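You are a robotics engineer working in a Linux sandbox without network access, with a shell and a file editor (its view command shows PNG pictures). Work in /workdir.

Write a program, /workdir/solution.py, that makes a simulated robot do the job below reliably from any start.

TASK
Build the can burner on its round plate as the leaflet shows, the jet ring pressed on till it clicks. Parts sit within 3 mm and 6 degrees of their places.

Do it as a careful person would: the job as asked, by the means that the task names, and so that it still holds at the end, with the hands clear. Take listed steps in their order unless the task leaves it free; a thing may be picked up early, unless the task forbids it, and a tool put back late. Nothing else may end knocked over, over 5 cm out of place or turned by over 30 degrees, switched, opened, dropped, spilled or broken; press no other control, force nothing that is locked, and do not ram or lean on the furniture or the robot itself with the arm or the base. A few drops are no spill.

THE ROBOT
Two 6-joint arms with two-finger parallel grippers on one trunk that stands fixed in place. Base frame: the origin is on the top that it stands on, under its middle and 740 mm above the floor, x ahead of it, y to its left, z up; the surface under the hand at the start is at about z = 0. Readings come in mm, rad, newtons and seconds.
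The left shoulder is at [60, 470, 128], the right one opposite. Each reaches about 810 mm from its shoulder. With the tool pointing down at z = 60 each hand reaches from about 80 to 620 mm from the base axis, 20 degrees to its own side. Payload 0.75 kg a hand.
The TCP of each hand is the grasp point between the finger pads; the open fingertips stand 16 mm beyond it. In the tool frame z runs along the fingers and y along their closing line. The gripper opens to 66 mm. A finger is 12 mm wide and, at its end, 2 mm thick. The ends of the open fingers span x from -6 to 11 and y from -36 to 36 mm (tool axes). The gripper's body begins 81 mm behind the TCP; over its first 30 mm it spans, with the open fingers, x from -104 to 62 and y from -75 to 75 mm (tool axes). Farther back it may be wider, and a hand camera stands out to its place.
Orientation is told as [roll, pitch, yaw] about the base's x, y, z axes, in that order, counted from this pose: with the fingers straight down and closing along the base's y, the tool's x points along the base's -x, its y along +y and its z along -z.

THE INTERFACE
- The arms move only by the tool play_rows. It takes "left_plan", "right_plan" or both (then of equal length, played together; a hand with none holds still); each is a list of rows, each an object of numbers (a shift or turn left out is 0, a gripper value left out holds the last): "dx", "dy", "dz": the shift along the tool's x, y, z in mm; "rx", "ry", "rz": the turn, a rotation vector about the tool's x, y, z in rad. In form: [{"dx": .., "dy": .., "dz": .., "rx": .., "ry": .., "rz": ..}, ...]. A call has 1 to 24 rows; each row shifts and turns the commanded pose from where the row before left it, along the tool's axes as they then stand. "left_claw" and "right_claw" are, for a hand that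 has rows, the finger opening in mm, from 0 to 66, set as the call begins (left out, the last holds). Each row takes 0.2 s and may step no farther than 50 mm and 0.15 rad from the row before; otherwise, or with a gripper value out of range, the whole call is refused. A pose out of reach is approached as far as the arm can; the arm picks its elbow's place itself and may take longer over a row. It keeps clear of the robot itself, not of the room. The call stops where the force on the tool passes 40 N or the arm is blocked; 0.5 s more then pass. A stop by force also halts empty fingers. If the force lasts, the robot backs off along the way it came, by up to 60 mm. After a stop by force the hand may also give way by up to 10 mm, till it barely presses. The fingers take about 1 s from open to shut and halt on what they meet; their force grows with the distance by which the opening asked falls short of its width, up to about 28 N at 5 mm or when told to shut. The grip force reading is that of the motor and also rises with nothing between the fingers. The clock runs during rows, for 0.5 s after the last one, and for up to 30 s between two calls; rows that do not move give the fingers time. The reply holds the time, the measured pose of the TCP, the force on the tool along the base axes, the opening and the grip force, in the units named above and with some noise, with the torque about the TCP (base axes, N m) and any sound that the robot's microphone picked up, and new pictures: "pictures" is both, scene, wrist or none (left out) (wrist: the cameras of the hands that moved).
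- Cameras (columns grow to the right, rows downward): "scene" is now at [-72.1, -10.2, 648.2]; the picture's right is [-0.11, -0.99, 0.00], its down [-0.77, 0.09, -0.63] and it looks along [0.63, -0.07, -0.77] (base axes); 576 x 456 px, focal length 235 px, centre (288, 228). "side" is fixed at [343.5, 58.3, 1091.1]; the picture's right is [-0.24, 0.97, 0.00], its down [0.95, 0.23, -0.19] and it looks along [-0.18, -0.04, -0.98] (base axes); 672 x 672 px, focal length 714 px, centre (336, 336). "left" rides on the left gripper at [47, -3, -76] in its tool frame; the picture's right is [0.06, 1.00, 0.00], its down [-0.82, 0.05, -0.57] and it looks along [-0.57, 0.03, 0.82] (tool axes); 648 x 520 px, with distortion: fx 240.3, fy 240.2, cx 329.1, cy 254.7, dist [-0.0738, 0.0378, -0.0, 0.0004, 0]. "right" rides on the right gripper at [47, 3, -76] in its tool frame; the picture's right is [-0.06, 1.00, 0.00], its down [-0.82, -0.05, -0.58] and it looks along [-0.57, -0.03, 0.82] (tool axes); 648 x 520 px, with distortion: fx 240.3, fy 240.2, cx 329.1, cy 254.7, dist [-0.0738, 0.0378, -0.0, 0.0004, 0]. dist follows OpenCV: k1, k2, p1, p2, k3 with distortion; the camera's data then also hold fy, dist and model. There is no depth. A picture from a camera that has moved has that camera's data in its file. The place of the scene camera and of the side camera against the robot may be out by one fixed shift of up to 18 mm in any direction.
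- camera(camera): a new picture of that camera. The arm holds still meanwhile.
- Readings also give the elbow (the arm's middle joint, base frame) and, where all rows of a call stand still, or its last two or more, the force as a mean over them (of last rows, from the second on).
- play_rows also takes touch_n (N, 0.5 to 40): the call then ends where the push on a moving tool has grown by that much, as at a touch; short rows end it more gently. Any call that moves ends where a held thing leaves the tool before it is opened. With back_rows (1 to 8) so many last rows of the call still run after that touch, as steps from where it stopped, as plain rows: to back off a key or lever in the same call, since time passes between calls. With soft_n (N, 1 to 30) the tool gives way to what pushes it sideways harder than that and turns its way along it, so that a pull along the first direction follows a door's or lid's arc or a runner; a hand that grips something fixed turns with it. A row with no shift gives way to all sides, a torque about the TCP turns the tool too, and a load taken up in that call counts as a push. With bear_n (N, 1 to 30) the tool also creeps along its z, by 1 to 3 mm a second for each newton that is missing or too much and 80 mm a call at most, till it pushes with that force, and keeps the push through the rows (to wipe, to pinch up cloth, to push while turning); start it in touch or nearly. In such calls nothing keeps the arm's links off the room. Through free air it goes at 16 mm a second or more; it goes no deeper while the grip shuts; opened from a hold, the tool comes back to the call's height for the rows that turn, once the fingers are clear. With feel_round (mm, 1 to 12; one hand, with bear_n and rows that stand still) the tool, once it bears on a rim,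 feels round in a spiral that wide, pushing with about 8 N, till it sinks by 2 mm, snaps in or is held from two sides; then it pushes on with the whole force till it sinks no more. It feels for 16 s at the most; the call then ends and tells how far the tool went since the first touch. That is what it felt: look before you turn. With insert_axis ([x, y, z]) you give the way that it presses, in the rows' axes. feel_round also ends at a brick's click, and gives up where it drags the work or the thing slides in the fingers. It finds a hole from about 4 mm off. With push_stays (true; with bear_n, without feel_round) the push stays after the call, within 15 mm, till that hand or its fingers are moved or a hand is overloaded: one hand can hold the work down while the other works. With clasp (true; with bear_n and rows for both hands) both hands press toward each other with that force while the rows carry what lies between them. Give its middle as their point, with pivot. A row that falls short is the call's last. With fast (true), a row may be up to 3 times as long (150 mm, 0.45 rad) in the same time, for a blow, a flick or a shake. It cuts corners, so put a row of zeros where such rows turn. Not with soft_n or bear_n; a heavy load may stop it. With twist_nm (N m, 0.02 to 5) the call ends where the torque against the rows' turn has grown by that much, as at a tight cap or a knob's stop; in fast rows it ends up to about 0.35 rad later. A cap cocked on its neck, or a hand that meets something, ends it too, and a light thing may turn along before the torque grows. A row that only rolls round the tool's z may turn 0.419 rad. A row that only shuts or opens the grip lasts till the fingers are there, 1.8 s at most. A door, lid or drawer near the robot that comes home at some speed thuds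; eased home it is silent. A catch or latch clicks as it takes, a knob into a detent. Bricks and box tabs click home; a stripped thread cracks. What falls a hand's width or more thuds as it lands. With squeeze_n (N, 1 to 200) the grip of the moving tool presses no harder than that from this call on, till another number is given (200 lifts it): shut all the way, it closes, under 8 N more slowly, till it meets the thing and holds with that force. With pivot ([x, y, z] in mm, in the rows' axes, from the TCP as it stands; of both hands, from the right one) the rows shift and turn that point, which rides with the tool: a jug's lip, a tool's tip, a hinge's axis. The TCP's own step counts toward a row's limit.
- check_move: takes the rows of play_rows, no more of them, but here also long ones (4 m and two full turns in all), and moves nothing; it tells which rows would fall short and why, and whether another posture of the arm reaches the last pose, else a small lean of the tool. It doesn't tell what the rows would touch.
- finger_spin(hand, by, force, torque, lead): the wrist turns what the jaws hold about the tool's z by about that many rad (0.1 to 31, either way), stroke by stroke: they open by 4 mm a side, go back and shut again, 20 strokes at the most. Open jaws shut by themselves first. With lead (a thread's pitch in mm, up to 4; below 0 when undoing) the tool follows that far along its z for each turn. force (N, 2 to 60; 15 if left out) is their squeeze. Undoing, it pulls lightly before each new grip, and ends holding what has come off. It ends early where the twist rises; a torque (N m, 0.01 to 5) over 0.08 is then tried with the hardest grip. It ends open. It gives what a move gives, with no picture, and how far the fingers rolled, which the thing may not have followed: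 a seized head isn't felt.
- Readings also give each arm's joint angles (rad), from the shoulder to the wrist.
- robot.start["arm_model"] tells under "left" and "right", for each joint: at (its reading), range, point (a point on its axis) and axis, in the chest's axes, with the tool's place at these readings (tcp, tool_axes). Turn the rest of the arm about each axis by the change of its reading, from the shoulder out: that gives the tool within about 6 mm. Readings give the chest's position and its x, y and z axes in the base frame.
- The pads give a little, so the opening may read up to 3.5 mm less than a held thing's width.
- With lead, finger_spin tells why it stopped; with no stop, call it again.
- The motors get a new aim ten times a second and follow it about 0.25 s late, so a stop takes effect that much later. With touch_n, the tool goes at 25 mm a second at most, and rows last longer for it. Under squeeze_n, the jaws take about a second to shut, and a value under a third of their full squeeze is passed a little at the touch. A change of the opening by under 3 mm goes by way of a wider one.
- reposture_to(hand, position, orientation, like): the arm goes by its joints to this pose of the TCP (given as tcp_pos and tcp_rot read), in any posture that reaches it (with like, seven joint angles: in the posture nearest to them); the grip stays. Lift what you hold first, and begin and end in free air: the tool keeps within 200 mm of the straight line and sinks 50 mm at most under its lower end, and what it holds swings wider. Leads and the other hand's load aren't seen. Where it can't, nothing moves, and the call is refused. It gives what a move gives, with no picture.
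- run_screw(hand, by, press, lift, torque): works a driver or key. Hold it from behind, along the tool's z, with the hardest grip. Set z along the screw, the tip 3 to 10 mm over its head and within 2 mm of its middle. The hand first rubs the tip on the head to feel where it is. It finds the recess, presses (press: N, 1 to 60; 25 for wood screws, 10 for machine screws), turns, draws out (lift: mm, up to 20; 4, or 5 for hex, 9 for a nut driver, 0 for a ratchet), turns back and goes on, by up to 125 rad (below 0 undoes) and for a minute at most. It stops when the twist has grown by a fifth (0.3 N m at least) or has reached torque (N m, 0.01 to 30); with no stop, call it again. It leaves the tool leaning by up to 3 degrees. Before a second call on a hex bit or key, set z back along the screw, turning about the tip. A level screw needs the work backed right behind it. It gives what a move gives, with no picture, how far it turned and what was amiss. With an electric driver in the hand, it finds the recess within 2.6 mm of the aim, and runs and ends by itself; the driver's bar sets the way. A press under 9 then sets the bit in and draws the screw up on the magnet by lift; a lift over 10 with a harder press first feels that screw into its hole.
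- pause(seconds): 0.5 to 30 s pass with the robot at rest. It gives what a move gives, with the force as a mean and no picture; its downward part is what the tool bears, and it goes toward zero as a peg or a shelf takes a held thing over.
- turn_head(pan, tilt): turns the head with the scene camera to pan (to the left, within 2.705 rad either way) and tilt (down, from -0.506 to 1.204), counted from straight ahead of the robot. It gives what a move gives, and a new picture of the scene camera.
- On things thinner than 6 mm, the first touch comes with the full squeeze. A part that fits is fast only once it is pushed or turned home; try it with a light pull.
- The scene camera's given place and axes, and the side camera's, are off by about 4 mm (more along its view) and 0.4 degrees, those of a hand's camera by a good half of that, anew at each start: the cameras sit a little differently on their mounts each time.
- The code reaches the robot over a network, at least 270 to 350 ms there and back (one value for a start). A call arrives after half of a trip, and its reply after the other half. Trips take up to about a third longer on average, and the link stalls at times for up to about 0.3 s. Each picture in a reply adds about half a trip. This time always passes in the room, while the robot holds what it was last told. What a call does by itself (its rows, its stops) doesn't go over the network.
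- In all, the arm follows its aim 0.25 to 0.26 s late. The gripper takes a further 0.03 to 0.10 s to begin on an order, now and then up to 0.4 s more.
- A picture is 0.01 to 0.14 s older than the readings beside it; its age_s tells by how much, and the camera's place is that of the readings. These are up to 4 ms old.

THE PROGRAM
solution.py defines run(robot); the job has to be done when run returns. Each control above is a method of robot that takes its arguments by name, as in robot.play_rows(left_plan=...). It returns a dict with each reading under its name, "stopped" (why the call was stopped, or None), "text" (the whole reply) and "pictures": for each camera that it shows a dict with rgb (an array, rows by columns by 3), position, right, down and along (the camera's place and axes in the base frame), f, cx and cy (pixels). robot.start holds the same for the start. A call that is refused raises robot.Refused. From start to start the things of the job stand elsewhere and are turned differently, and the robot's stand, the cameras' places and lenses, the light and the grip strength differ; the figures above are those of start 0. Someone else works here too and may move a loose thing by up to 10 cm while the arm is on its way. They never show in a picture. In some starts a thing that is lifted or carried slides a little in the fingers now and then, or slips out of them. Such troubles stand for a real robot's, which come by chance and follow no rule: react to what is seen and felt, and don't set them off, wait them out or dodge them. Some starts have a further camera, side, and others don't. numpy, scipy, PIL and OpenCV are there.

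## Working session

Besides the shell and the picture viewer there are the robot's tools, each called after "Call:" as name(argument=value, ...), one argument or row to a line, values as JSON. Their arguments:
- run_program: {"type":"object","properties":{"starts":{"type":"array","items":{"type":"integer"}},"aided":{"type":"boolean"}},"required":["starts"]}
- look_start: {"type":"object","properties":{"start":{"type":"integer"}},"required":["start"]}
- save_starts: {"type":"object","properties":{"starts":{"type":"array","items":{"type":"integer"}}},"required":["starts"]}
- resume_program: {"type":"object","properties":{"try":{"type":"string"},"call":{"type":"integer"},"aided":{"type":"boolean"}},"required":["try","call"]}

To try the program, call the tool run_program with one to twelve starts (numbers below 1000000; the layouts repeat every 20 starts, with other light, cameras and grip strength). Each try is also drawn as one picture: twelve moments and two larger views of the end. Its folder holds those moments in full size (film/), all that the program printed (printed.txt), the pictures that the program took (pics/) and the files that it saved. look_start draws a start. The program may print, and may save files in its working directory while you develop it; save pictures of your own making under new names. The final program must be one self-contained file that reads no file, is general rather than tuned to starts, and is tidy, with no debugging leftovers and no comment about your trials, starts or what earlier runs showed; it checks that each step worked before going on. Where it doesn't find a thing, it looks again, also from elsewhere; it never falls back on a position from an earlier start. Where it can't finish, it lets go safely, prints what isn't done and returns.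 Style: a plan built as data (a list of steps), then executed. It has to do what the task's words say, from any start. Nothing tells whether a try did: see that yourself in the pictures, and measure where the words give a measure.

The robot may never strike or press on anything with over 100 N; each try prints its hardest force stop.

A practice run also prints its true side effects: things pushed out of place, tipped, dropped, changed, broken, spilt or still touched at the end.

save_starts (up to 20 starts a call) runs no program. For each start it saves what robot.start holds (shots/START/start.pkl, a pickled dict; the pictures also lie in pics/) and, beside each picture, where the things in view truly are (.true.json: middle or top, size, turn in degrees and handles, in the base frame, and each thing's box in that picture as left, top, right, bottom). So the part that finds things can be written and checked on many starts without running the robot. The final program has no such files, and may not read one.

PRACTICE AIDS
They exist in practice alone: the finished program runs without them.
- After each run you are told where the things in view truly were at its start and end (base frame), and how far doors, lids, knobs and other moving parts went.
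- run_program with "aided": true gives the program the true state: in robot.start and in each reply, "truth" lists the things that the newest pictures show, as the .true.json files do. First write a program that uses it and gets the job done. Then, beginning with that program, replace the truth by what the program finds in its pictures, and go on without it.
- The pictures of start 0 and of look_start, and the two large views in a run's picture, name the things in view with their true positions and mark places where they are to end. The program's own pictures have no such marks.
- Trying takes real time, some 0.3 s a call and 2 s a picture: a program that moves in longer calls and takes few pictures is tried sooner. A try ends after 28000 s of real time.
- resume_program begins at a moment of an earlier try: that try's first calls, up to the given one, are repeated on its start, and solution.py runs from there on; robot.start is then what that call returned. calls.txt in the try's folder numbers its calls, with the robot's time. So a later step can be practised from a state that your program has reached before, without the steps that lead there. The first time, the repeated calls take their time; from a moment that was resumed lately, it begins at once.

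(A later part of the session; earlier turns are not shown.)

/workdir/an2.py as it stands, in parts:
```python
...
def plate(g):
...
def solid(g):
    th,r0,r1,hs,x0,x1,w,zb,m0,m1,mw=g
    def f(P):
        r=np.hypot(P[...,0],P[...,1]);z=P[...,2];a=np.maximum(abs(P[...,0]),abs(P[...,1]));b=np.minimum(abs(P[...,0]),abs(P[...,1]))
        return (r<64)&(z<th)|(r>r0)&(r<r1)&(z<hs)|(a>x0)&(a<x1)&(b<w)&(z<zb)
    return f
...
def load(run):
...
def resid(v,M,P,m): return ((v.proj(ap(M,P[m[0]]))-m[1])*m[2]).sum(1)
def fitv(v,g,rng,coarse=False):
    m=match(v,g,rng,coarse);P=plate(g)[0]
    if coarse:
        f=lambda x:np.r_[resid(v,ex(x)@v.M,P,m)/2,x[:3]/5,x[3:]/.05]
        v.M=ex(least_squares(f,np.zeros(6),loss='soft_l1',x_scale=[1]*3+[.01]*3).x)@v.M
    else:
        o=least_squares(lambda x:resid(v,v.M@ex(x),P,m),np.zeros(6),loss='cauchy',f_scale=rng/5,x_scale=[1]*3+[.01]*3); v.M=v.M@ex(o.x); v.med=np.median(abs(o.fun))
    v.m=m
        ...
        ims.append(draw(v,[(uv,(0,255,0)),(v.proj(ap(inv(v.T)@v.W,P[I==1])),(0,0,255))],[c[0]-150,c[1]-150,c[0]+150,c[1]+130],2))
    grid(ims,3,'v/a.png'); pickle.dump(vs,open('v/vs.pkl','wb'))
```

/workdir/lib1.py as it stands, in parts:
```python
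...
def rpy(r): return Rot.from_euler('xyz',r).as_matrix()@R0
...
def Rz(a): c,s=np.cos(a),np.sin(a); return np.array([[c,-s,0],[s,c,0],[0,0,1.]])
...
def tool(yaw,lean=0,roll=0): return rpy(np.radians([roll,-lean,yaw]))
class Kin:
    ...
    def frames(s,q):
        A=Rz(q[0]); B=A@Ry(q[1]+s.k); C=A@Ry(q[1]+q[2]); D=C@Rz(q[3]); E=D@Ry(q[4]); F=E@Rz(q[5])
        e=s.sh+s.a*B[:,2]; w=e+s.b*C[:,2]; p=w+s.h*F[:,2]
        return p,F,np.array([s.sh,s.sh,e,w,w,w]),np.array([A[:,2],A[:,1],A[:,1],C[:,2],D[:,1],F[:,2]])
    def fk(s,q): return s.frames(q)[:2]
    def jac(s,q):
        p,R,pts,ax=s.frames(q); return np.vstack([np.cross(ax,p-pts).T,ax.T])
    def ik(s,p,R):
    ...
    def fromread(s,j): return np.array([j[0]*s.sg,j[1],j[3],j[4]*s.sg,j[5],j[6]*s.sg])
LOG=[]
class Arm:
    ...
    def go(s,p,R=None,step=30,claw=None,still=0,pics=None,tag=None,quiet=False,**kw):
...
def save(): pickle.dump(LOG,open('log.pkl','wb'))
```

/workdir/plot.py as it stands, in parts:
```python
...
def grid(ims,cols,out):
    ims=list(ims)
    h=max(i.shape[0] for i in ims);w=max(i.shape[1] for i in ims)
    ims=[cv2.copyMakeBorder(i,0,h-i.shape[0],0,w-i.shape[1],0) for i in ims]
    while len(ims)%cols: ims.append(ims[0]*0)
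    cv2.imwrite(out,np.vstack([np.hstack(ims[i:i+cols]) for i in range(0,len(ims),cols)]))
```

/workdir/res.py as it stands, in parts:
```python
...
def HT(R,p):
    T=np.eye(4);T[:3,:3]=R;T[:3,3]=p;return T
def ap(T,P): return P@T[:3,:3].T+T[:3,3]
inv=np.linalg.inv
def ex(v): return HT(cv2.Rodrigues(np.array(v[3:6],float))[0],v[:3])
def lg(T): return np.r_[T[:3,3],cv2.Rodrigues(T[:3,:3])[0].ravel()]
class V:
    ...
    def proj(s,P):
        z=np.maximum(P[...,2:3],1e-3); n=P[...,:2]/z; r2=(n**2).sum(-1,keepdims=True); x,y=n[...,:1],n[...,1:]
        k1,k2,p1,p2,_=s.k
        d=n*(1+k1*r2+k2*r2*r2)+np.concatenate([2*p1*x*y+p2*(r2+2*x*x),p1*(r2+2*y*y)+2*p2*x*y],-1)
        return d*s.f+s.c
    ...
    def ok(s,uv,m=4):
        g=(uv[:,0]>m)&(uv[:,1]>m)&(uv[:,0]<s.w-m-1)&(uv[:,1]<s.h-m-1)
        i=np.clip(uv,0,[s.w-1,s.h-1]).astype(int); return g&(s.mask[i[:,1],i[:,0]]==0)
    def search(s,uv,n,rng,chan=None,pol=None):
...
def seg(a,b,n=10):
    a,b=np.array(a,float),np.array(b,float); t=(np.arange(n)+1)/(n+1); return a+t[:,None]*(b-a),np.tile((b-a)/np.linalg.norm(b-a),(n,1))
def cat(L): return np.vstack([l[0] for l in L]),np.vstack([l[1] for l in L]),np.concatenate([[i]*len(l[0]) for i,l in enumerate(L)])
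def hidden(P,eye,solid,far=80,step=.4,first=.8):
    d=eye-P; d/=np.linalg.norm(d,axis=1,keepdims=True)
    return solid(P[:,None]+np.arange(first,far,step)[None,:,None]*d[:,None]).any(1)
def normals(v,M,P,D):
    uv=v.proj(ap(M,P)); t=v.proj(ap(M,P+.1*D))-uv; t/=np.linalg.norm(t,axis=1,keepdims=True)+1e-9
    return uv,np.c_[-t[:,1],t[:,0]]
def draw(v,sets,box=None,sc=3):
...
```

View /workdir/v/a.png

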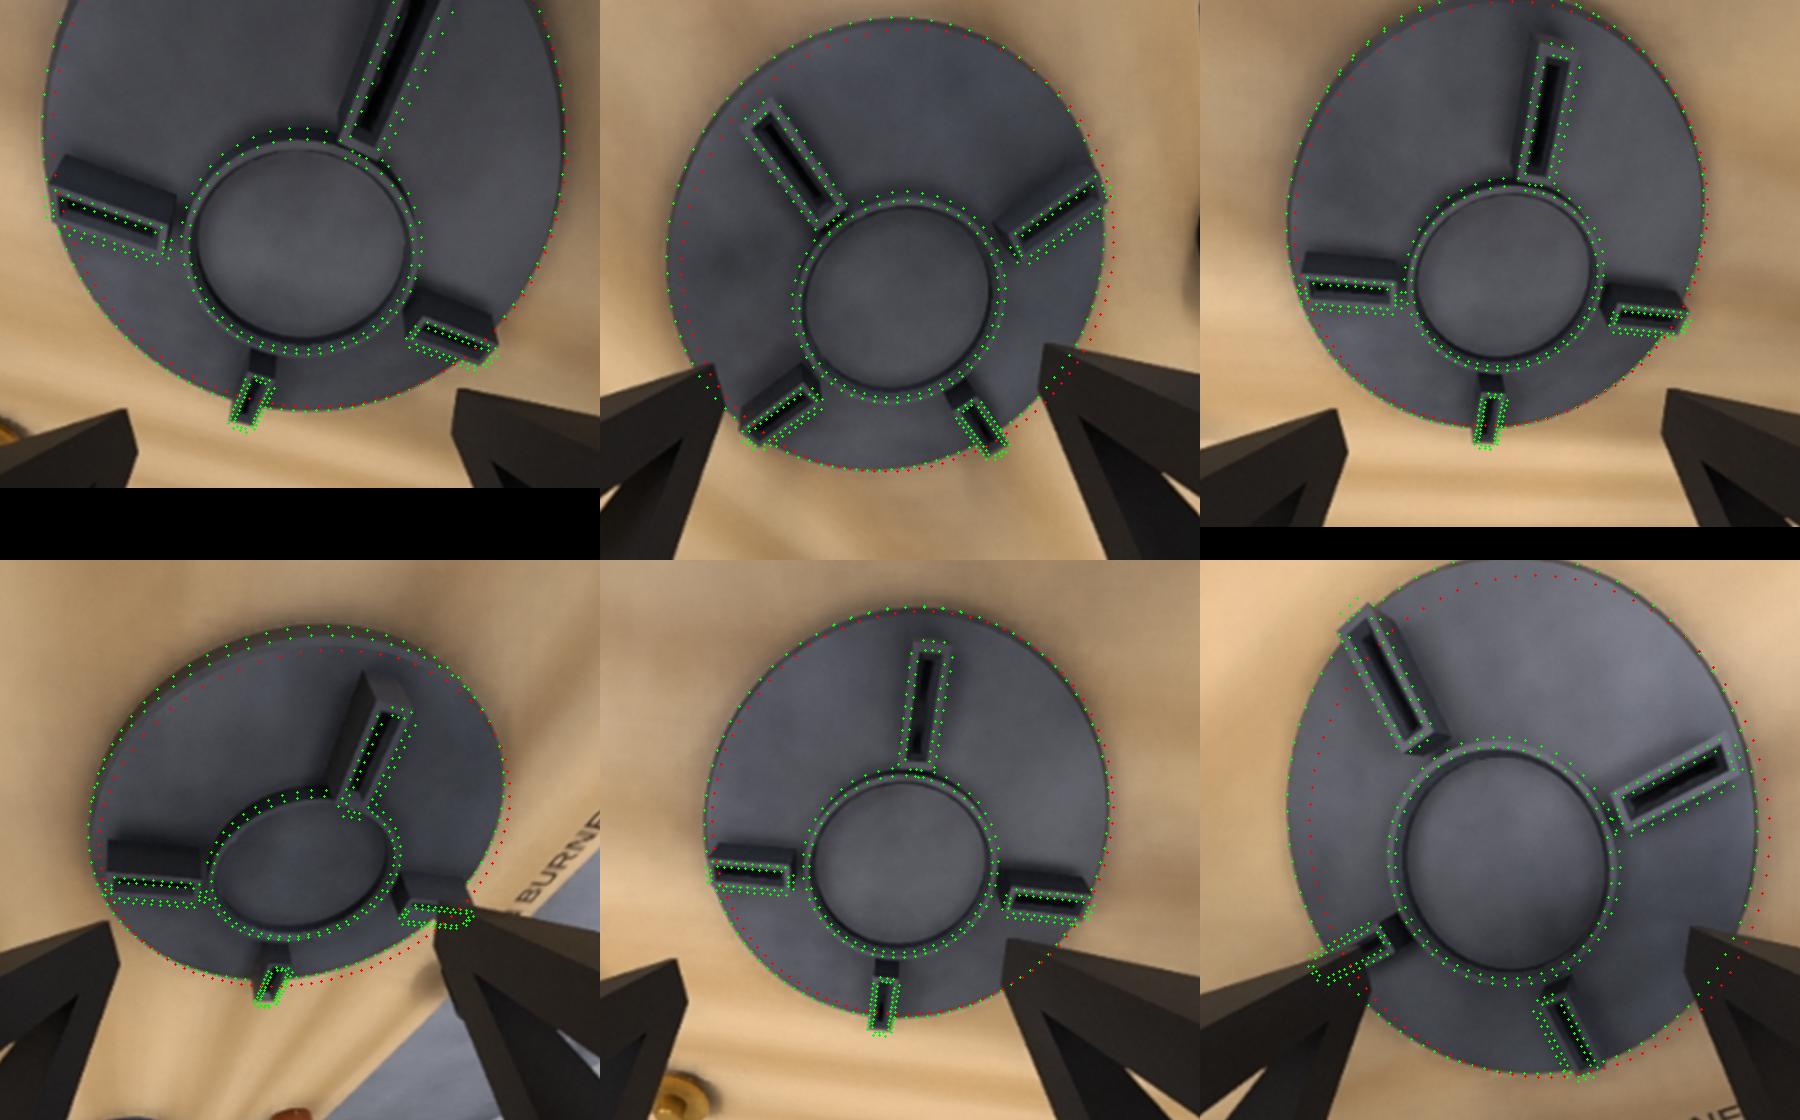

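```bash
cd /workdir; cat > an3.py <<'E'
from an2 import *
vs=pickle.load(open('v/vs.pkl','rb'))
G=np.array([4,28.3,30,9,32,58,4.4,20.5,33.6,56.4,2.8])
def slotfit(v,g):
    # centre the dark slots, jointly with the outline
    th,r0,r1,hs,x0,x1,w,zb,m0,m1,mw=g
    gr=np.log(v.im.mean(-1)+8)
    P,D,I=cat([seg(Rz(k*np.pi/2)@[m0+2,0,zb],Rz(k*np.pi/2)@[m1-2,0,zb],8) for k in range(4)])
    N=np.cross([0,0,1],D); t=np.arange(-4,4.01,.1)
    def val(o):
        uv=v.proj(ap(v.M,P[:,None]+(t+o)[None,:,None]*N[:,None])).astype(np.float32); return cv2.remap(gr,uv[...,0],uv[...,1],cv2.INTER_LINEAR)
    c=(w+mw)/2; sc=np.minimum(val(c),val(-c))-(val(0)+val(1.3)+val(-1.3))/3
    sc=np.repeat(sc.reshape(4,8,-1).mean(1),8,0)
    uv,n=normals(v,v.M,P+t[sc.argmax(1)][:,None]*N,D); ok=v.ok(uv)
    ms=(np.where(ok)[0],uv[ok],n[ok])
    PP,DD,II=plate(g); uv,n=normals(v,v.M,PP,DD); vis=~hidden(PP,inv(v.M)[:3,3],solid(g),40)
    k=(II<2)&vis&v.ok(uv); k[II==1]&=~vis[II==0]; idx=np.where(k)[0]
    tt,s=v.search(uv[idx],n[idx],3); m=(idx,uv[idx]+tt[:,None]*n[idx],n[idx])
    o=least_squares(lambda x:np.r_[resid(v,v.M@ex(x),PP,m),resid(v,v.M@ex(x),P,ms)],np.zeros(6),loss='soft_l1',f_scale=.5,x_scale=[1]*3+[.01]*3); v.M=v.M@ex(o.x)
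for v in vs:
    for i in range(3): slotfit(v,G)
near=[v for v in vs if np.linalg.norm(v.M[:3,3])<185]
for it in range(8):
    H=np.zeros((len(G),len(G)));b=np.zeros(len(G))
    Ps=[plate(G+.01*e)[0] for e in np.eye(len(G))];P=plate(G)[0]
    for v in near:
        fitv(v,G,2 if it<4 else 1.5)
        r=resid(v,v.M,P,v.m);w=1/(1+(r/.4)**2)
        A=np.array([(resid(v,v.M@ex(e*1e-4),P,v.m)-r)/1e-4 for e in np.eye(6)]).T
        B=np.array([(resid(v,v.M,Q,v.m)-r)/.01 for Q in Ps]).T
        B=B-A@np.linalg.solve(A.T@(w[:,None]*A),A.T@(w[:,None]*B))
        H+=B.T@(w[:,None]*B);b+=B.T@(w*r)
    G=G-1.5*np.linalg.solve(H,b); print(G,np.median([v.med for v in near]))
for v in vs:
    for i in range(2): slotfit(v,G)
    for i in range(2): fitv(v,G,1.5)
ims=[]
for v in vs[1:24:4]:
    P,D,I=plate(G); uv=v.proj(ap(v.M,P))[~hidden(P,inv(v.M)[:3,3],solid(G))];c=uv.mean(0)
    ims.append(draw(v,[(uv,(0,255,0))],[c[0]-150,c[1]-150,c[0]+150,c[1]+130],2))
grid(ims,3,'v/a.png')
for v in vs: v.im=None
pickle.dump(vs,open('v/vs2.pkl','wb'))
for v in vs[:44]:
    Tt=v.W@inv(v.M); K=Kin(v.side); q=K.fromread(v.r[v.side+'_joint angles'])
    print(v.side,q,Tt[:3,3]-v.T[:3,3],np.degrees(Rz(-q[0])@cv2.Rodrigues(Tt[:3,:3]@v.T[:3,:3].T)[0].ravel()),'%.2f'%v.med)
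E
time python3 an3.py
```

```text
[ 4.19 28.33 30.15  8.38 32.33 58.27  4.42 19.75 33.5  56.62  2.6 ] 0.3970710697387988
[ 4.82 28.4  30.34  8.23 32.89 58.48  4.44 19.62 33.18 56.81  2.64] 0.2607915841003099
[ 5.72 28.46 30.51  8.67 33.38 58.65  4.46 20.03 33.33 56.96  2.65] 0.19640312184625852
[ 5.7  28.44 30.57  8.68 33.34 58.65  4.46 19.98 33.34 56.95  2.65] 0.1647506333412696
[ 5.71 28.39 30.61  8.63 33.35 58.65  4.47 19.96 33.34 56.95  2.65] 0.15199617544060218
[ 5.71 28.34 30.63  8.62 33.35 58.65  4.47 19.95 33.34 56.96  2.65] 0.1539231950951902
[ 5.7  28.29 30.65  8.64 33.35 58.65  4.47 19.95 33.34 56.96  2.65] 0.15183808487069347
[ 5.71 28.25 30.66  8.7  33.35 58.65  4.47 19.95 33.34 56.96  2.65] 0.15186465052151016
right [ 1.44 -0.02  1.92 -0.56  0.91  0.9 ] [ 2.48 -0.51  1.32] [ 1.64 -0.39 -0.32] 0.35
right [ 1.22  0.42  1.53 -0.47  0.96  1.  ] [2.83 0.36 0.64] [ 1.39 -0.41 -0.63] 0.14
right [ 0.77  0.62  1.01  0.38  1.33 -1.12] [-0.82 -0.01  0.05] [ 1.47  0.38 -0.24] 0.18
right [1.01 0.56 1.2  0.05 1.36 0.14] [ 1.46  0.68 -0.34] [ 1.61 -0.24 -0.56] 0.14
right [ 1.23  0.34  1.58 -0.3   1.22  1.51] [ 3.89 -1.34  0.26] [ 1.17 -0.53 -0.64] 0.16
right [ 0.98  0.53  1.31  0.15  1.22 -0.11] [ 0.94  0.83 -0.15] [ 1.66 -0.11 -0.58] 0.11
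right [ 1.31 -0.01  1.86 -0.49  1.1   1.41] [ 2.9  -0.73 -0.2 ] [ 1.14 -0.62 -0.64] 0.29
right [1.05 0.44 1.43 0.12 1.18 0.85] [2.99 0.37 0.18] [ 1.26 -0.36 -0.7 ] 0.15
right [1.16 0.58 0.91 0.1  1.67 0.84] [3.67 0.15 0.51] [ 1.42 -0.27 -0.43] 0.23
right [ 1.16  0.34  1.57 -0.26  0.95  1.04] [3.33 0.05 0.65] [ 1.31 -0.48 -0.6 ] 0.15
right [ 0.85  0.59  1.15  0.18  1.29 -0.89] [-0.66  0.04 -0.72] [ 1.6   0.26 -0.44] 0.15
right [ 1.27  0.53  1.34 -0.38  1.25  1.42] [ 3.99 -0.86  0.66] [ 1.31 -0.52 -0.6 ] 0.18
right [ 0.93  0.17  1.71  0.36  1.09 -0.86] [-1.15  0.35  0.41] [ 1.51  0.16 -0.56] 0.23
right [ 0.81  0.48  1.46  0.5   1.13 -1.26] [-0.99  0.38  0.56] [ 1.32  0.45 -0.43] 0.18
right [ 1.36  0.27  1.53 -0.24  1.12  0.22] [ 0.54  0.61 -0.05] [ 1.56 -0.22 -0.61] 0.26
right [ 1.22  0.28  1.76 -0.38  0.73  0.62] [1.95 0.93 0.25] [ 1.44 -0.22 -0.72] 0.20
right [ 0.94  0.48  0.96  0.09  1.51 -0.89] [ 0.02 -1.07 -1.04] [ 1.69  0.24 -0.16] 0.24
right [ 1.16  0.53  1.23 -0.23  1.37  1.06] [ 3.15 -0.25  0.08] [ 1.27 -0.48 -0.53] 0.13
right [ 1.02  0.61  0.95  0.    1.69 -1.49] [-0.86 -2.66 -1.58] [ 1.48  0.48 -0.4 ] 0.24
right [ 1.24  0.32  1.64 -0.27  0.99 -1.83] [-0.66 -4.86 -2.74] [ 0.94  0.02 -0.9 ] 0.14
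right [ 1.28  0.6   0.96 -0.41  1.48 -2.16] [ 0.85 -3.65 -3.84] [ 0.87  0.56 -0.49] 0.29
right [ 1.15  0.45  1.49 -0.15  1.02 -1.51] [-1.45 -3.52 -2.22] [ 1.21  0.12 -0.81] 0.13
left [-1.23  0.78  0.68  0.08  1.68 -1.21] [ 8.34  3.37 -5.42] [-0.2   2.21  0.8 ] 0.14
left [-1.38  0.69  1.16  0.61  1.32 -1.64] [10.19  5.   -4.7 ] [-0.2   2.01  1.94] 0.27
left [-1.12  0.09  1.71  0.18  1.1  -1.09] [ 7.71  3.11 -3.9 ] [-0.46  2.18  1.24] 0.16
left [-1.1   0.66  1.07  0.    1.28 -1.25] [ 8.58  4.13 -4.72] [-0.29  2.21  0.91] 0.13
left [-0.62  0.52  1.24 -0.43  1.18  1.31] [  7.3  -18.62  11.67] [ 2.43  0.9  -4.26] 0.38
left [-1.1   0.51  1.33  0.08  1.08 -1.12] [ 8.43  3.78 -4.31] [-0.34  2.21  1.14] 0.15
left [-1.03  0.44  1.14  0.07  1.66 -0.65] [ 6.82  0.85 -3.09] [-0.11  2.16  0.8 ] 0.12
left [-1.06  0.47  1.44  0.02  0.82 -0.37] [ 6.72  2.68 -4.01] [-0.41  2.17  1.1 ] 0.16
left [-1.07  0.12  1.55  0.15  1.33 -0.87] [ 6.78  2.38 -3.41] [-0.43  2.14  1.1 ] 0.19
left [-1.01  0.87  0.65 -0.12  1.75  0.51] [ 4.76  1.3  -2.87] [-0.2   2.11  0.51] 0.14
left [-1.14  0.12  1.6   0.14  1.29 -1.13] [ 8.67  3.28 -3.71] [-0.66  2.2   1.02] 0.18
left [-1.01  0.38  1.6  -0.29  0.86  0.3 ] [ 4.78  1.19 -2.26] [-0.38  2.31  0.75] 0.15
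left [-1.17  0.37  1.46 -0.18  0.94  0.14] [ 4.98  1.85 -3.84] [-0.43  2.23  0.7 ] 0.14
left [-1.02  0.35  1.66 -0.21  0.59  0.29] [ 4.62  1.65 -3.14] [-0.46  2.28  0.84] 0.16
left [-1.3   0.5   1.15  0.28  1.35 -1.  ] [ 7.77  2.66 -5.01] [-0.19  2.14  1.31] 0.13
left [-1.09  0.59  1.14 -0.04  1.32  0.02] [ 5.47  1.81 -3.46] [-0.26  2.11  0.89] 0.12
left [-1.07  0.31  1.64 -0.09  1.12 -1.15] [ 8.4   3.76 -4.13] [-0.44  2.26  0.92] 0.11
left [-1.18  0.84  0.69  0.13  1.59  0.18] [ 5.23  1.19 -4.1 ] [-0.18  2.18  0.93] 0.13
left [-1.17  0.24  1.51  0.41  1.05  2.  ] [  3.67   6.59 -10.21] [-0.49  1.57  1.42] 0.22
left [-1.25  0.94  0.58  0.28  1.74  1.25] [ 3.18  3.5  -6.36] [-0.13  2.07  1.12] 0.14
left [-1.4   0.49  1.22  0.32  1.58  1.1 ] [ 2.28  3.69 -6.57] [0.08 2.05 1.35] 0.12
left [-1.1   0.77  0.81  0.12  1.57  2.01] [ 2.99  5.53 -6.56] [-0.49  2.07  0.9 ] 0.13
real	0m13.640s
user	0m12.535s
sys	0m1.114s
```

View /workdir/v/a.png

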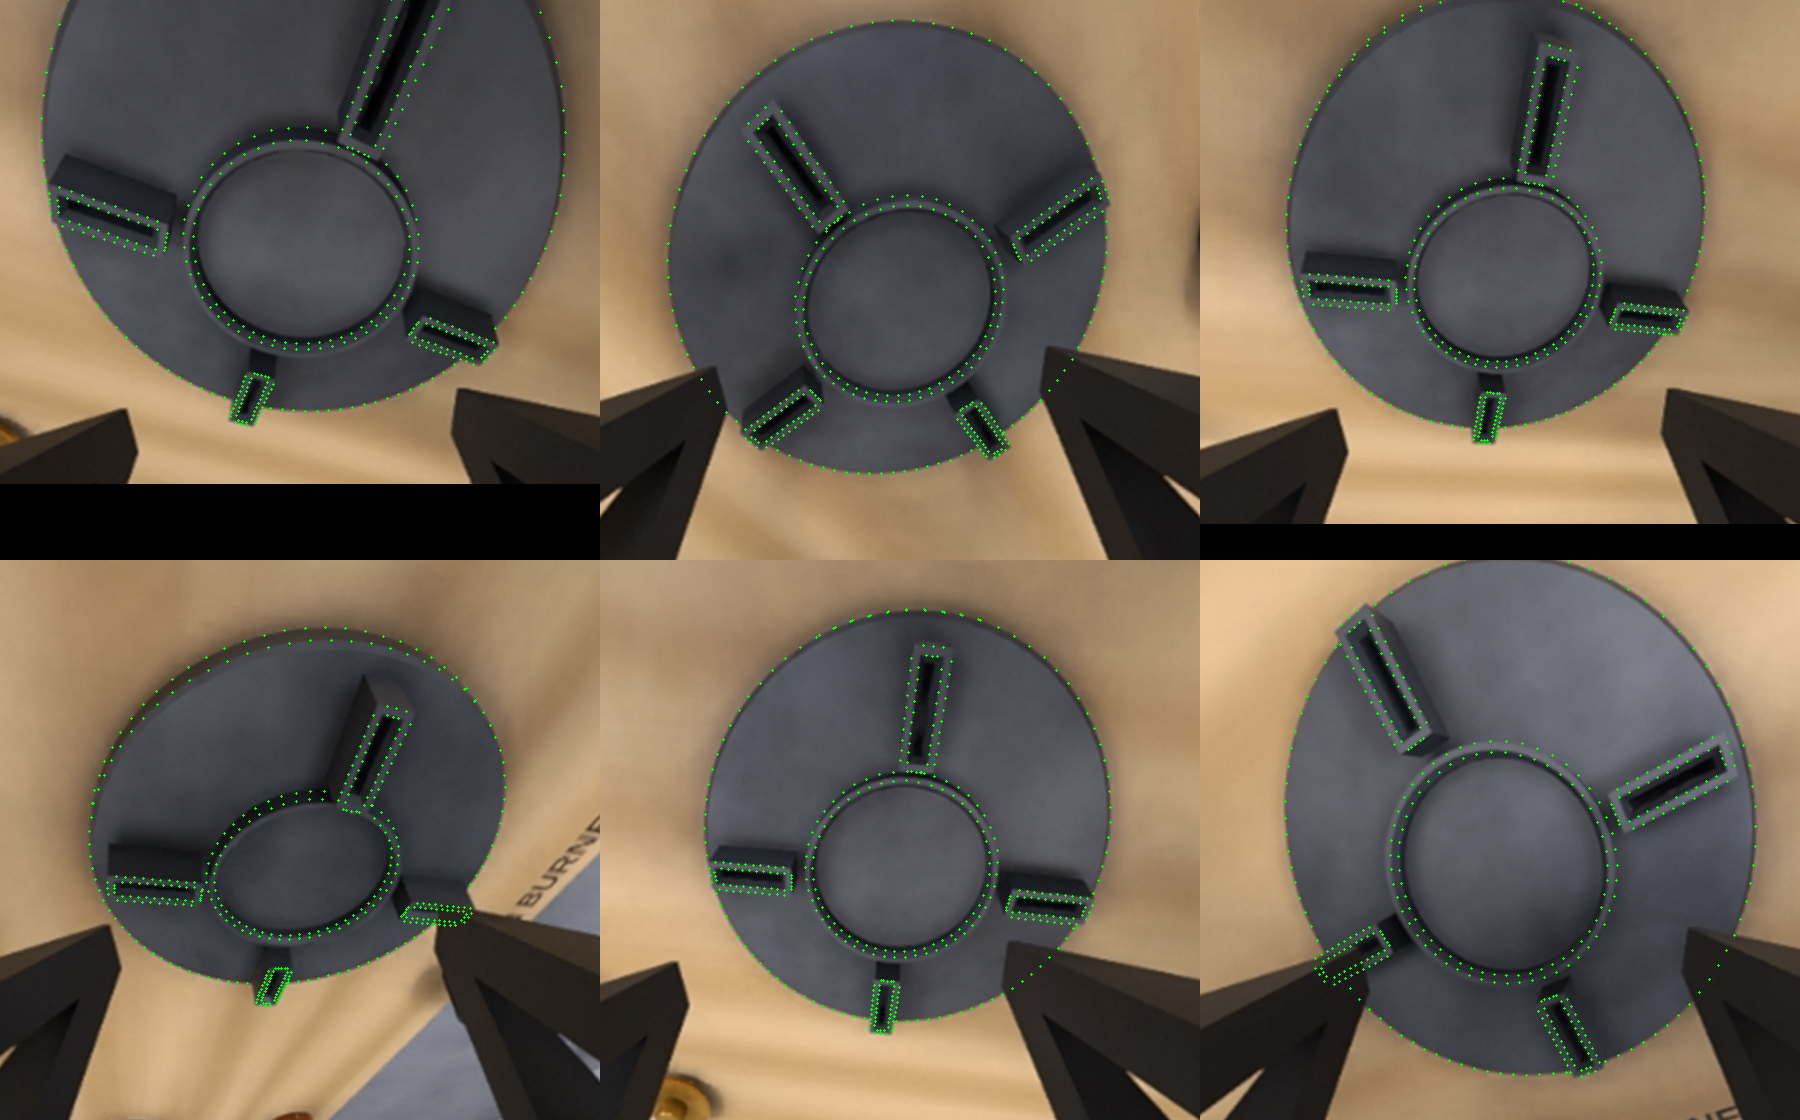

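```bash
cd /workdir; sed -i 's/^G=np.array(\[4,28.3.*/G=np.array([5.9,28.5,30.2,10,33.35,58.65,4.47,20.1,35,57,2.7])/; s/^for v in vs\[:44\]/for v in vs[:0]/' an3.py; python3 an3.py | tail -2; cat > an4.py <<'E'
from an2 import *
vs=pickle.load(open('v/vs2.pkl','rb'))
for side in ('right','left'):
  K=Kin(side)
  A=[v for v in vs if v.side==side]
  Xs=[inv(HT(rpy(v.r[side+'_tcp_rot']),v.r[side+'_tcp_pos']))@v.T for v in A]
  X=Xs[0]@ex(np.mean([lg(inv(Xs[0])@x) for x in Xs],0)); print(side,'mount',X[:3,3],np.array2string(lg(X)[3:],precision=4),np.std([lg(inv(X)@x) for x in Xs],0)*[1,1,1,1e3,1e3,1e3])
  for run in ('004_start6','004_start9'):
    S=[v for v in A if v.run==run and v.med<.22]
    Q=[];SG=[];GR=[]
    for v in S:
        T=v.T@inv(X);q=K.ik(T[:3,3],T[:3,:3]);Q.append(q)
        qc=K.ik(v.e['cp'],v.e['cR']);
        tau=K.jac(q).T@np.r_[np.array(v.r[side+'_contact_force'])/1000,v.r[side+'_wrist_torque']]; SG.append(np.sign(tau))
        p,R,pts,ax=K.frames(q); g=np.zeros(6)
        for c,m,n in (((pts[1]+pts[2])/2,.8,2),((pts[2]+pts[3])/2,.75,3),(pts[3]+.5*(p-pts[3]),1.,6)):
            g[:n]+=(np.cross(c-pts,[0,0,-m*9.81e-3])*ax).sum(1)[:n]
        GR.append(g)
    def f(x,use):
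        out=[]
        for v,q,s,g in zip(S,Q,SG,GR):
            p,R=K.fk(q+x[:6]+use[0]*x[12:18]*g+use[1]*x[18:24]*s); C=HT(R,p)@X@ex(x[6:12])
            out.append(lg(inv(v.W)@C@v.M)*[1,1,1,100,100,100])
        return np.array(out)
    for use in ((0,0),(1,0),(1,1)):
        sg=np.r_[[.04]*6,[2]*3,[.005]*3,[.01]*6,[.01]*6]
        o=least_squares(lambda x:np.r_[f(x,use).ravel()/.3,x/sg],np.zeros(24),x_scale=sg,loss='soft_l1',f_scale=2)
        x=o.x;print(run,len(S),use,'rms',np.sqrt((f(x,use)**2).mean(0)),'off',np.degrees(x[:6]),'cam',x[6:9],np.degrees(x[9:12]))
        if use[0]: print('        sag',x[12:18]*1e3,'bl',x[18:]*1e3)
E
python3 an4.py
```

```text
[ 5.7  27.94 30.21  9.35 33.34 58.64  4.47 19.98 35.18 56.95  2.64] 0.15566747619054183
[ 5.71 27.9  30.24  9.38 33.34 58.64  4.47 19.99 35.18 56.95  2.64] 0.14646964430767595
right mount [ 47.1    2.95 -75.91] [-0.4684 -0.4978  1.5751] [0.37 0.26 0.29 0.76 0.89 0.69]
004_start6 15 (0, 0) rms [0.14 0.2  0.24 0.3  0.19 0.14] off [-0.44 -0.31  0.36  1.03 -0.09  0.05] cam [1.15 1.07 2.44] [0.03 0.45 0.25]
004_start6 15 (1, 0) rms [0.13 0.16 0.19 0.28 0.17 0.11] off [-0.46 -0.58  0.37  1.05 -0.03  0.03] cam [1.17 0.85 2.79] [0.01 0.46 0.25]
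        sag [ 0.    0.5  -0.1   3.6  -1.81  0.  ] bl [0. 0. 0. 0. 0. 0.]
004_start6 15 (1, 1) rms [0.1  0.17 0.2  0.26 0.17 0.11] off [-0.46 -0.56  0.45  1.07 -0.07  0.03] cam [1.2  0.91 2.77] [0.01 0.45 0.25]
        sag [-0.    0.43 -0.32  2.87 -0.77  0.  ] bl [-0.05 -0.06  0.13  0.2   0.2   0.32]
004_start9 20 (0, 0) rms [0.39 0.73 0.47 0.29 0.28 0.31] off [ 0.85 -0.38  0.7  -0.36 -2.31  2.45] cam [ 1.25 -0.36  2.71] [-0.04  0.21  0.16]
004_start9 20 (1, 0) rms [0.3  0.54 0.2  0.31 0.28 0.23] off [ 0.81 -1.13  0.55 -0.3  -2.13  2.38] cam [ 1.4  -1.22  3.88] [-0.1   0.2   0.15]
        sag [-0.    1.33  0.47 11.48 -0.06  0.  ] bl [0. 0. 0. 0. 0. 0.]
004_start9 20 (1, 1) rms [0.3  0.51 0.2  0.3  0.3  0.23] off [ 0.81 -1.12  0.67 -0.3  -2.13  2.38] cam [ 1.44 -1.3   3.94] [-0.11  0.2   0.15]
        sag [-0.    1.29 -0.09 12.88  1.91  0.  ] bl [-0.   -0.03  0.1  -0.44  0.28 -0.71]
left mount [ 46.87  -3.04 -77.01] [-0.4897 -0.4623  1.4597] [0.32 0.38 0.33 0.89 0.9  0.77]
004_start6 20 (0, 0) rms [0.36 0.63 0.64 0.23 0.26 0.2 ] off [ 0.89  0.65 -0.1  -0.44  1.46 -0.04] cam [-0.84  2.67  2.05] [0.12 0.15 0.12]
004_start6 20 (1, 0) rms [0.31 0.65 0.45 0.25 0.25 0.22] off [ 0.88  1.11 -0.82 -0.44  1.5  -0.06] cam [-0.58  3.01  1.44] [0.1  0.09 0.07]
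        sag [-0.   -0.72  2.72 -2.77 -2.87  0.  ] bl [0. 0. 0. 0. 0. 0.]
004_start6 20 (1, 1) rms [0.31 0.64 0.42 0.24 0.25 0.21] off [ 0.87  0.96 -0.61 -0.43  1.48 -0.06] cam [-0.56  2.99  1.53] [0.11 0.1  0.08]
        sag [ 0.   -0.46  1.91 -3.18 -2.79  0.  ] bl [ 0.04  0.27 -0.97  0.22  1.15 -0.79]
004_start9 13 (0, 0) rms [0.39 0.54 0.44 0.34 0.34 0.18] off [-0.05  0.05  0.1  -0.85 -0.54  2.26] cam [-0.26  0.09 -1.03] [-0.02  0.36  0.29]
004_start9 13 (1, 0) rms [0.2  0.5  0.21 0.29 0.31 0.14] off [-0.09 -0.66 -0.29 -0.77 -0.56  2.18] cam [-0.1  -0.48 -0.02] [0.08 0.34 0.27]
        sag [-0.    1.01  2.35 11.36 -3.49  0.  ] bl [0. 0. 0. 0. 0. 0.]
004_start9 13 (1, 1) rms [0.25 0.37 0.16 0.31 0.29 0.15] off [-0.1  -0.63  0.39 -0.75 -0.68  2.14] cam [-0.09 -0.35 -0.04] [0.1  0.34 0.27]
        sag [-0.    0.87 -0.27 10.39 -4.36 -0.  ] bl [ 0.    0.64 -0.94 -0.32  2.    0.99]
```

```bash
cd /workdir; cat lib1.py > solution.py; cat >> solution.py <<'E'
def run(robot):
    L=Arm(robot,'left');R=Arm(robot,'right')
    LOG.append(dict(side=None,r=robot.start,tag='start'))
    T={t['name']:np.array(t['centre']) for t in robot.start['truth']}
    P=T['steel priming plate']
    L.go([250,330,220],tool(-40));R.go([250,-330,220],tool(40))
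    def look(A,c,lean,a,d,tag,yaw=None,dy=0):
        if yaw is None: yaw=np.degrees(np.arctan2(*(c-A.K.sh)[1::-1]))+dy
        Rt=tool(yaw,lean);a=np.radians(a)
        p=c-Rt@(np.array([47,0,-76])+d*np.array([-np.sin(a),0,np.cos(a)]))
        A.go(p,Rt,pics='wrist' if tag else None,still=2,tag=tag,quiet=True,step=20)
    w=tuple(T['black felt wick'][:2])
    todo={(368,143):['black felt wick','copper inner wall'],(457,215):['red jet ring'],(342,271):['blue fuel cup'],(259,299):['brass filler plug'],(198,223):['copper inner wall']}[w]
    for lean,dy,d in((10,0,200),(25,50,160),(5,-50,160),(25,0,150)): look(L,P,lean,15,d,'plate',dy=dy)
    for n in todo:
        c=T[n]
        L.go(L.cp+[0,0,60],quiet=True)
        look(L,c,10,10,220,None)
        for lean,a,d in((0,0,112),(0,15,118),(10,20,122),(25,20,122),(40,20,122),(48,28,140))[:6 if c[0]>200 else 4]: look(L,c,lean,a,d,n)
    L.go(L.cp+[0,0,90],quiet=True); L.go([250,330,220],tool(-40))
    for cl in (66,50,35,20,0): L.go(L.cp,claw=cl,still=6,pics='wrist',tag='finger',quiet=True)
    if w in((342,271),(259,299)):
        for lean,dy,d in((10,0,220),(25,50,170),(5,-50,170),(25,0,170)): look(R,P,lean,15,d,'plate',dy=dy)
        R.go(R.cp+[0,0,90],quiet=True)
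        for n in('steel pot support','brass pot support'):
            c=T[n]
            for yaw,lean,a,d in((0,15,20,200),(0,15,20,165),(0,35,15,170),(35,30,15,180),(90,10,15,170),(-25,25,15,180))+(((0,45,20,150),(0,15,20,200)) if 'steel' in n else ()): look(R,c,lean,a,d,n,yaw=yaw)
        R.go([250,-330,220],tool(40))
    for cl in (66,50,35,20,0): R.go(R.cp,claw=cl,still=6,pics='wrist',tag='finger',quiet=True)
    save()
E
```

```text
(no output)
```

Call:
run_program(
  starts=[2,10,11,12,18],
  aided=true,
)

```text
start 2: the program ran to its end; ended at 82 s after 32 calls; force stops 0; side effects: none; picture: runs/005_start2/film.png
truly, at the start (base frame, mm): blue fuel cup middle [176.0, -133.0, 14.0], turned -72.0 degrees; black felt wick middle [368.0, 143.0, 22.0], turned -36.0 degrees; copper inner wall middle [150.0, 16.0, 18.0], turned -91.0 degrees; brass filler plug middle [262.0, -319.0, 19.0], turned 153.0 degrees; steel pot support middle [355.0, -220.0, 48.0], turned -90.0 degrees; brass pot support middle [430.0, -220.0, 48.0], turned -90.0 degrees; red jet ring middle [437.0, 12.0, 24.0], turned 66.0 degrees; steel priming plate middle [309.0, -20.0, 20.0], turned -90.0 degrees; can burner board middle [344.0, -20.0, 12.0], turned -90.0 degrees; can burner leaflet middle [619.0, 24.0, 133.0], turned -91.0 degrees
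truly, at the end (base frame, mm): blue fuel cup middle [176.0, -133.0, 14.0], turned -72.0 degrees; black felt wick middle [291.0, 117.0, 22.0], turned -37.0 degrees; copper inner wall middle [150.0, 16.0, 18.0], turned -91.0 degrees; brass filler plug middle [262.0, -319.0, 19.0], turned 153.0 degrees; steel pot support middle [355.0, -220.0, 48.0], turned -90.0 degrees; brass pot support middle [430.0, -220.0, 48.0], turned -90.0 degrees; red jet ring middle [437.0, 12.0, 24.0], turned 66.0 degrees; steel priming plate middle [309.0, -20.0, 20.0], turned -90.0 degrees; can burner board middle [344.0, -20.0, 12.0], turned -90.0 degrees
left t 2.7 cmd [250. 330. 220.] [ 0.   0.  -0.7] got-cmd [ 1.5 -2.   1. ] [-0.73 -0.43  0.18] F [ 5.9 -4.5  2.9] w 66.0 None
right t 4.6 cmd [ 250. -330.  220.] [0.  0.  0.7] got-cmd [0.3 3.8 1.4] [ 0.33 -0.39  0.05] F [5.3 4.2 2.8] w 66.0 None
left t 54.3 cmd [250. 330. 220.] [ 0.   0.  -0.7] got-cmd [-1.3 -3.5 -2. ] [-0.37  0.46  0.07] F [ 0.1  0.2 -6. ] w 66.0 None

start 10: the program ran to its end; ended at 117 s after 44 calls; force stops 0; side effects: none; picture: runs/005_start10/film.png
truly, at the start (base frame, mm): blue fuel cup middle [229.0, 166.0, 18.0], turned -68.0 degrees; black felt wick middle [259.0, 299.0, 22.0], turned 134.0 degrees; copper inner wall middle [117.0, 255.0, 26.0], turned -3.0 degrees; brass filler plug middle [352.0, -23.0, 19.0], turned 68.0 degrees; steel pot support middle [255.0, -170.0, 48.0], turned -90.0 degrees; brass pot support middle [330.0, -170.0, 48.0], turned -90.0 degrees; red jet ring middle [124.0, -84.0, 24.0], turned -30.0 degrees; can burner leaflet middle [522.0, 23.0, 133.0], turned -90.0 degrees; can burner board middle [244.0, 30.0, 12.0], turned -90.0 degrees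; steel priming plate middle [209.0, 30.0, 20.0], turned -90.0 degrees
truly, at the end (base frame, mm): blue fuel cup middle [229.0, 166.0, 18.0], turned -68.0 degrees; black felt wick middle [259.0, 299.0, 22.0], turned 134.0 degrees; copper inner wall middle [117.0, 255.0, 26.0], turned -3.0 degrees; brass filler plug middle [352.0, -23.0, 19.0], turned 68.0 degrees; steel pot support middle [255.0, -170.0, 48.0], turned -90.0 degrees; brass pot support middle [330.0, -170.0, 48.0], turned -90.0 degrees; red jet ring middle [124.0, -84.0, 24.0], turned -30.0 degrees; steel priming plate middle [209.0, 30.0, 20.0], turned -90.0 degrees; can burner board middle [244.0, 30.0, 12.0], turned -90.0 degrees; can burner leaflet middle [522.0, 23.0, 133.0], turned -90.0 degrees
left t 1.9 cmd [250. 330. 220.] [ 0.   0.  -0.7] got-cmd [ 1.3 -1.7  0.9] [0.   0.   0.06] F [ 6.3 -4.8  5.8] w 66.0 None
right t 4.5 cmd [ 250. -330.  220.] [0.  0.  0.7] got-cmd [0.9 2.1 2.1] [ 0.6  -0.54 -0.24] F [6.1 4.7 3.5] w 66.0 None
skip [375.95 -63.44  55.  ]
skip [360.39 -37.16  56.98]
left t 35.5 cmd [250. 330. 220.] [ 0.   0.  -0.7] got-cmd [-2.1 -2.3 -4.5] [-0.04  0.4   0.01] F [-0.2 -1.3 -6. ] w 66.0 None
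right t 104.3 cmd [ 250. -330.  220.] [0.  0.  0.7] got-cmd [-1.4 -0.1 -2.8] [ 0.01  0.16 -0.29] F [ 1.5  0.5 -4.2] w 66.0 None

start 11: the program ran to its end; ended at 64 s after 26 calls; force stops 0; side effects: none; picture: runs/005_start11/film.png
truly, at the start (base frame, mm): blue fuel cup middle [117.0, 18.0, 9.0], turned 30.0 degrees; black felt wick middle [457.0, 215.0, 22.0], turned -64.0 degrees; copper inner wall middle [467.0, -36.0, 26.0], turned 176.0 degrees; brass filler plug middle [231.0, -133.0, 19.0], turned -103.0 degrees; steel pot support middle [355.0, -120.0, 48.0], turned -90.0 degrees; brass pot support middle [430.0, -120.0, 48.0], turned -90.0 degrees; red jet ring middle [439.0, 132.0, 24.0], turned -60.0 degrees; steel priming plate middle [309.0, 80.0, 20.0], turned -90.0 degrees; can burner board middle [344.0, 80.0, 12.0], turned -90.0 degrees; can burner leaflet middle [620.0, 53.0, 133.0], turned -91.0 degrees
truly, at the end (base frame, mm): blue fuel cup middle [117.0, 18.0, 9.0], turned 30.0 degrees; black felt wick middle [457.0, 215.0, 22.0], turned -64.0 degrees; copper inner wall middle [467.0, -36.0, 26.0], turned 176.0 degrees; brass filler plug middle [231.0, -133.0, 19.0], turned -103.0 degrees; steel pot support middle [355.0, -120.0, 48.0], turned -90.0 degrees; brass pot support middle [430.0, -120.0, 48.0], turned -90.0 degrees; red jet ring middle [439.0, 132.0, 24.0], turned -60.0 degrees; steel priming plate middle [309.0, 80.0, 20.0], turned -90.0 degrees; can burner board middle [344.0, 80.0, 12.0], turned -90.0 degrees; teal pack towel middle [165.0, -662.0, 21.0], its own corners [[261.0, -581.0, 1.0], [236.0, -655.0, 1.0], [125.0, -764.0, 18.0], [182.0, -591.0, 7.0]], 22% lying open; blue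 bandana middle [470.0, -668.0, 25.0], its own corners [[526.0, -628.0, 38.0], [613.0, -643.0, 8.0], [357.0, -646.0, 91.0], [341.0, -705.0, 0.0]], 21% lying open
left t 2.1 cmd [250. 330. 220.] [ 0.   0.  -0.7] got-cmd [ 0.1 -1.2  0.2] [-0.07 -0.09  0.29] F [ 6.2 -5.1  5.2] w 66.0 None
right t 4.3 cmd [ 250. -330.  220.] [0.  0.  0.7] got-cmd [1.  2.7 0. ] [ 0.46 -0.28  0.11] F [5.2 4.8 3.4] w 66.0 None
left t 37.5 cmd [250. 330. 220.] [ 0.   0.  -0.7] got-cmd [ 0.7  0.1 -5.5] [-0.16  0.43  0.01] F [ 1.  -1.1 -7.5] w 66.0 None

start 12: the program ran to its end; ended at 121 s after 46 calls; force stops 0; side effects: none; picture: runs/005_start12/film.png
truly, at the start (base frame, mm): blue fuel cup middle [374.0, 37.0, 18.0], turned 100.0 degrees; black felt wick middle [342.0, 271.0, 22.0], turned -55.0 degrees; copper inner wall middle [155.0, 46.0, 26.0], turned 140.0 degrees; brass filler plug middle [404.0, -34.0, 19.0], turned -80.0 degrees; steel pot support middle [305.0, -170.0, 48.0], turned -90.0 degrees; brass pot support middle [380.0, -170.0, 48.0], turned -90.0 degrees; red jet ring middle [441.0, -235.0, 24.0], turned -130.0 degrees; can burner board middle [294.0, 30.0, 12.0], turned -90.0 degrees; steel priming plate middle [259.0, 30.0, 20.0], turned -90.0 degrees; can burner leaflet middle [558.0, 43.0, 133.0], turned -91.0 degrees
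truly, at the end (base frame, mm): blue fuel cup middle [374.0, 37.0, 18.0], turned 100.0 degrees; black felt wick middle [342.0, 271.0, 22.0], turned -55.0 degrees; copper inner wall middle [155.0, 46.0, 26.0], turned 140.0 degrees; brass filler plug middle [404.0, -34.0, 19.0], turned -80.0 degrees; steel pot support middle [305.0, -170.0, 48.0], turned -90.0 degrees; brass pot support middle [380.0, -170.0, 48.0], turned -90.0 degrees; red jet ring middle [441.0, -235.0, 24.0], turned -130.0 degrees; steel priming plate middle [251.0, 36.0, 20.0], turned -83.0 degrees; can burner board middle [294.0, 30.0, 12.0], turned -90.0 degrees; can burner leaflet middle [558.0, 43.0, 133.0], turned -91.0 degrees; teal pack towel middle [115.0, -712.0, 21.0], its own corners [[212.0, -631.0, 1.0], [186.0, -705.0, 1.0], [75.0, -814.0, 18.0], [132.0, -641.0, 7.0]], 22% lying open
left t 2.9 cmd [250. 330. 220.] [ 0.   0.  -0.7] got-cmd [-0.6 -1.4 -0.6] [-0.55 -0.21 -0.11] F [ 7.  -6.   3.3] w 65.9 None
right t 4.9 cmd [ 250. -330.  220.] [0.  0.  0.7] got-cmd [1.5 1.8 1.7] [ 0.33 -0.4  -0.18] F [5.1 5.3 3.9] w 65.9 None
left t 39.1 cmd [250. 330. 220.] [ 0.   0.  -0.7] got-cmd [-1.7 -0.6 -4.7] [-0.25  0.51  0.12] F [ 0.6 -0.5 -5.8] w 65.9 None
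right t 107.9 cmd [ 250. -330.  220.] [0.  0.  0.7] got-cmd [ 1.5  0.5 -0.3] [ 0.42 -0.32 -0.29] F [6.9 4.3 3.1] w 65.9 None

start 18: the program ran to its end; ended at 63 s after 26 calls; force stops 0; side effects: none; picture: runs/005_start18/film.png
truly, at the start (base frame, mm): blue fuel cup middle [63.0, 88.0, 9.0], turned -21.0 degrees; black felt wick middle [198.0, 223.0, 22.0], turned -21.0 degrees; copper inner wall middle [356.0, 96.0, 26.0], turned -26.0 degrees; brass filler plug middle [99.0, -154.0, 19.0], turned -164.0 degrees; steel pot support middle [255.0, -170.0, 48.0], turned -90.0 degrees; brass pot support middle [330.0, -170.0, 48.0], turned -90.0 degrees; red jet ring middle [170.0, -94.0, 24.0], turned 69.0 degrees; can burner leaflet middle [509.0, 88.0, 133.0], turned -90.0 degrees; can burner board middle [244.0, 30.0, 12.0], turned -90.0 degrees; steel priming plate middle [209.0, 30.0, 20.0], turned -90.0 degrees
truly, at the end (base frame, mm): blue fuel cup middle [63.0, 88.0, 9.0], turned -21.0 degrees; black felt wick middle [198.0, 223.0, 22.0], turned -21.0 degrees; copper inner wall middle [356.0, 96.0, 26.0], turned -26.0 degrees; brass filler plug middle [99.0, -154.0, 19.0], turned -164.0 degrees; steel pot support middle [255.0, -170.0, 48.0], turned -90.0 degrees; brass pot support middle [330.0, -170.0, 48.0], turned -90.0 degrees; red jet ring middle [170.0, -94.0, 24.0], turned 69.0 degrees; steel priming plate middle [209.0, 30.0, 20.0], turned -90.0 degrees; can burner board middle [244.0, 30.0, 12.0], turned -90.0 degrees; can burner leaflet middle [509.0, 88.0, 133.0], turned -90.0 degrees
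left t 2.3 cmd [250. 330. 220.] [ 0.   0.  -0.7] got-cmd [ 0.3 -3.   0.5] [-0.55 -0.21  0.18] F [ 6.2 -5.5  3. ] w 66.0 None
right t 4.7 cmd [ 250. -330.  220.] [0.  0.  0.7] got-cmd [0.4 0.4 0.2] [ 0.16 -0.01 -0.01] F [7.2 6.2 4.7] w 66.0 None
left t 37.9 cmd [250. 330. 220.] [ 0.   0.  -0.7] got-cmd [-1.7 -0.8 -3.9] [-0.11  0.32  0.01] F [ 1.  -2.1 -5.9] w 66.0 None
```

```bash
cd /workdir; cat > an5.py <<'E'
from res import *
ims=[]
for s in (2,10,11,12,18):
    log=pickle.load(open(f'runs/005_start{s}/log.pkl','rb'))
    T={t['name']:np.array(t['centre']) for t in log[0]['r']['truth']}
    for e in log:
        if e['tag'] in T and 'support' not in e['tag'] and not(s==2 and 'wall' in e['tag']):
            v=V(e['r']['pictures'][e['side']]);c=v.proj(ap(inv(v.T),T[e['tag']]))
            ims.append(draw(v,[],[c[0]-80,c[1]-75,c[0]+80,c[1]+75],2))
grid(ims,6,'v/a.png')
E
python3 an5.py
```

```text
(no output)
```

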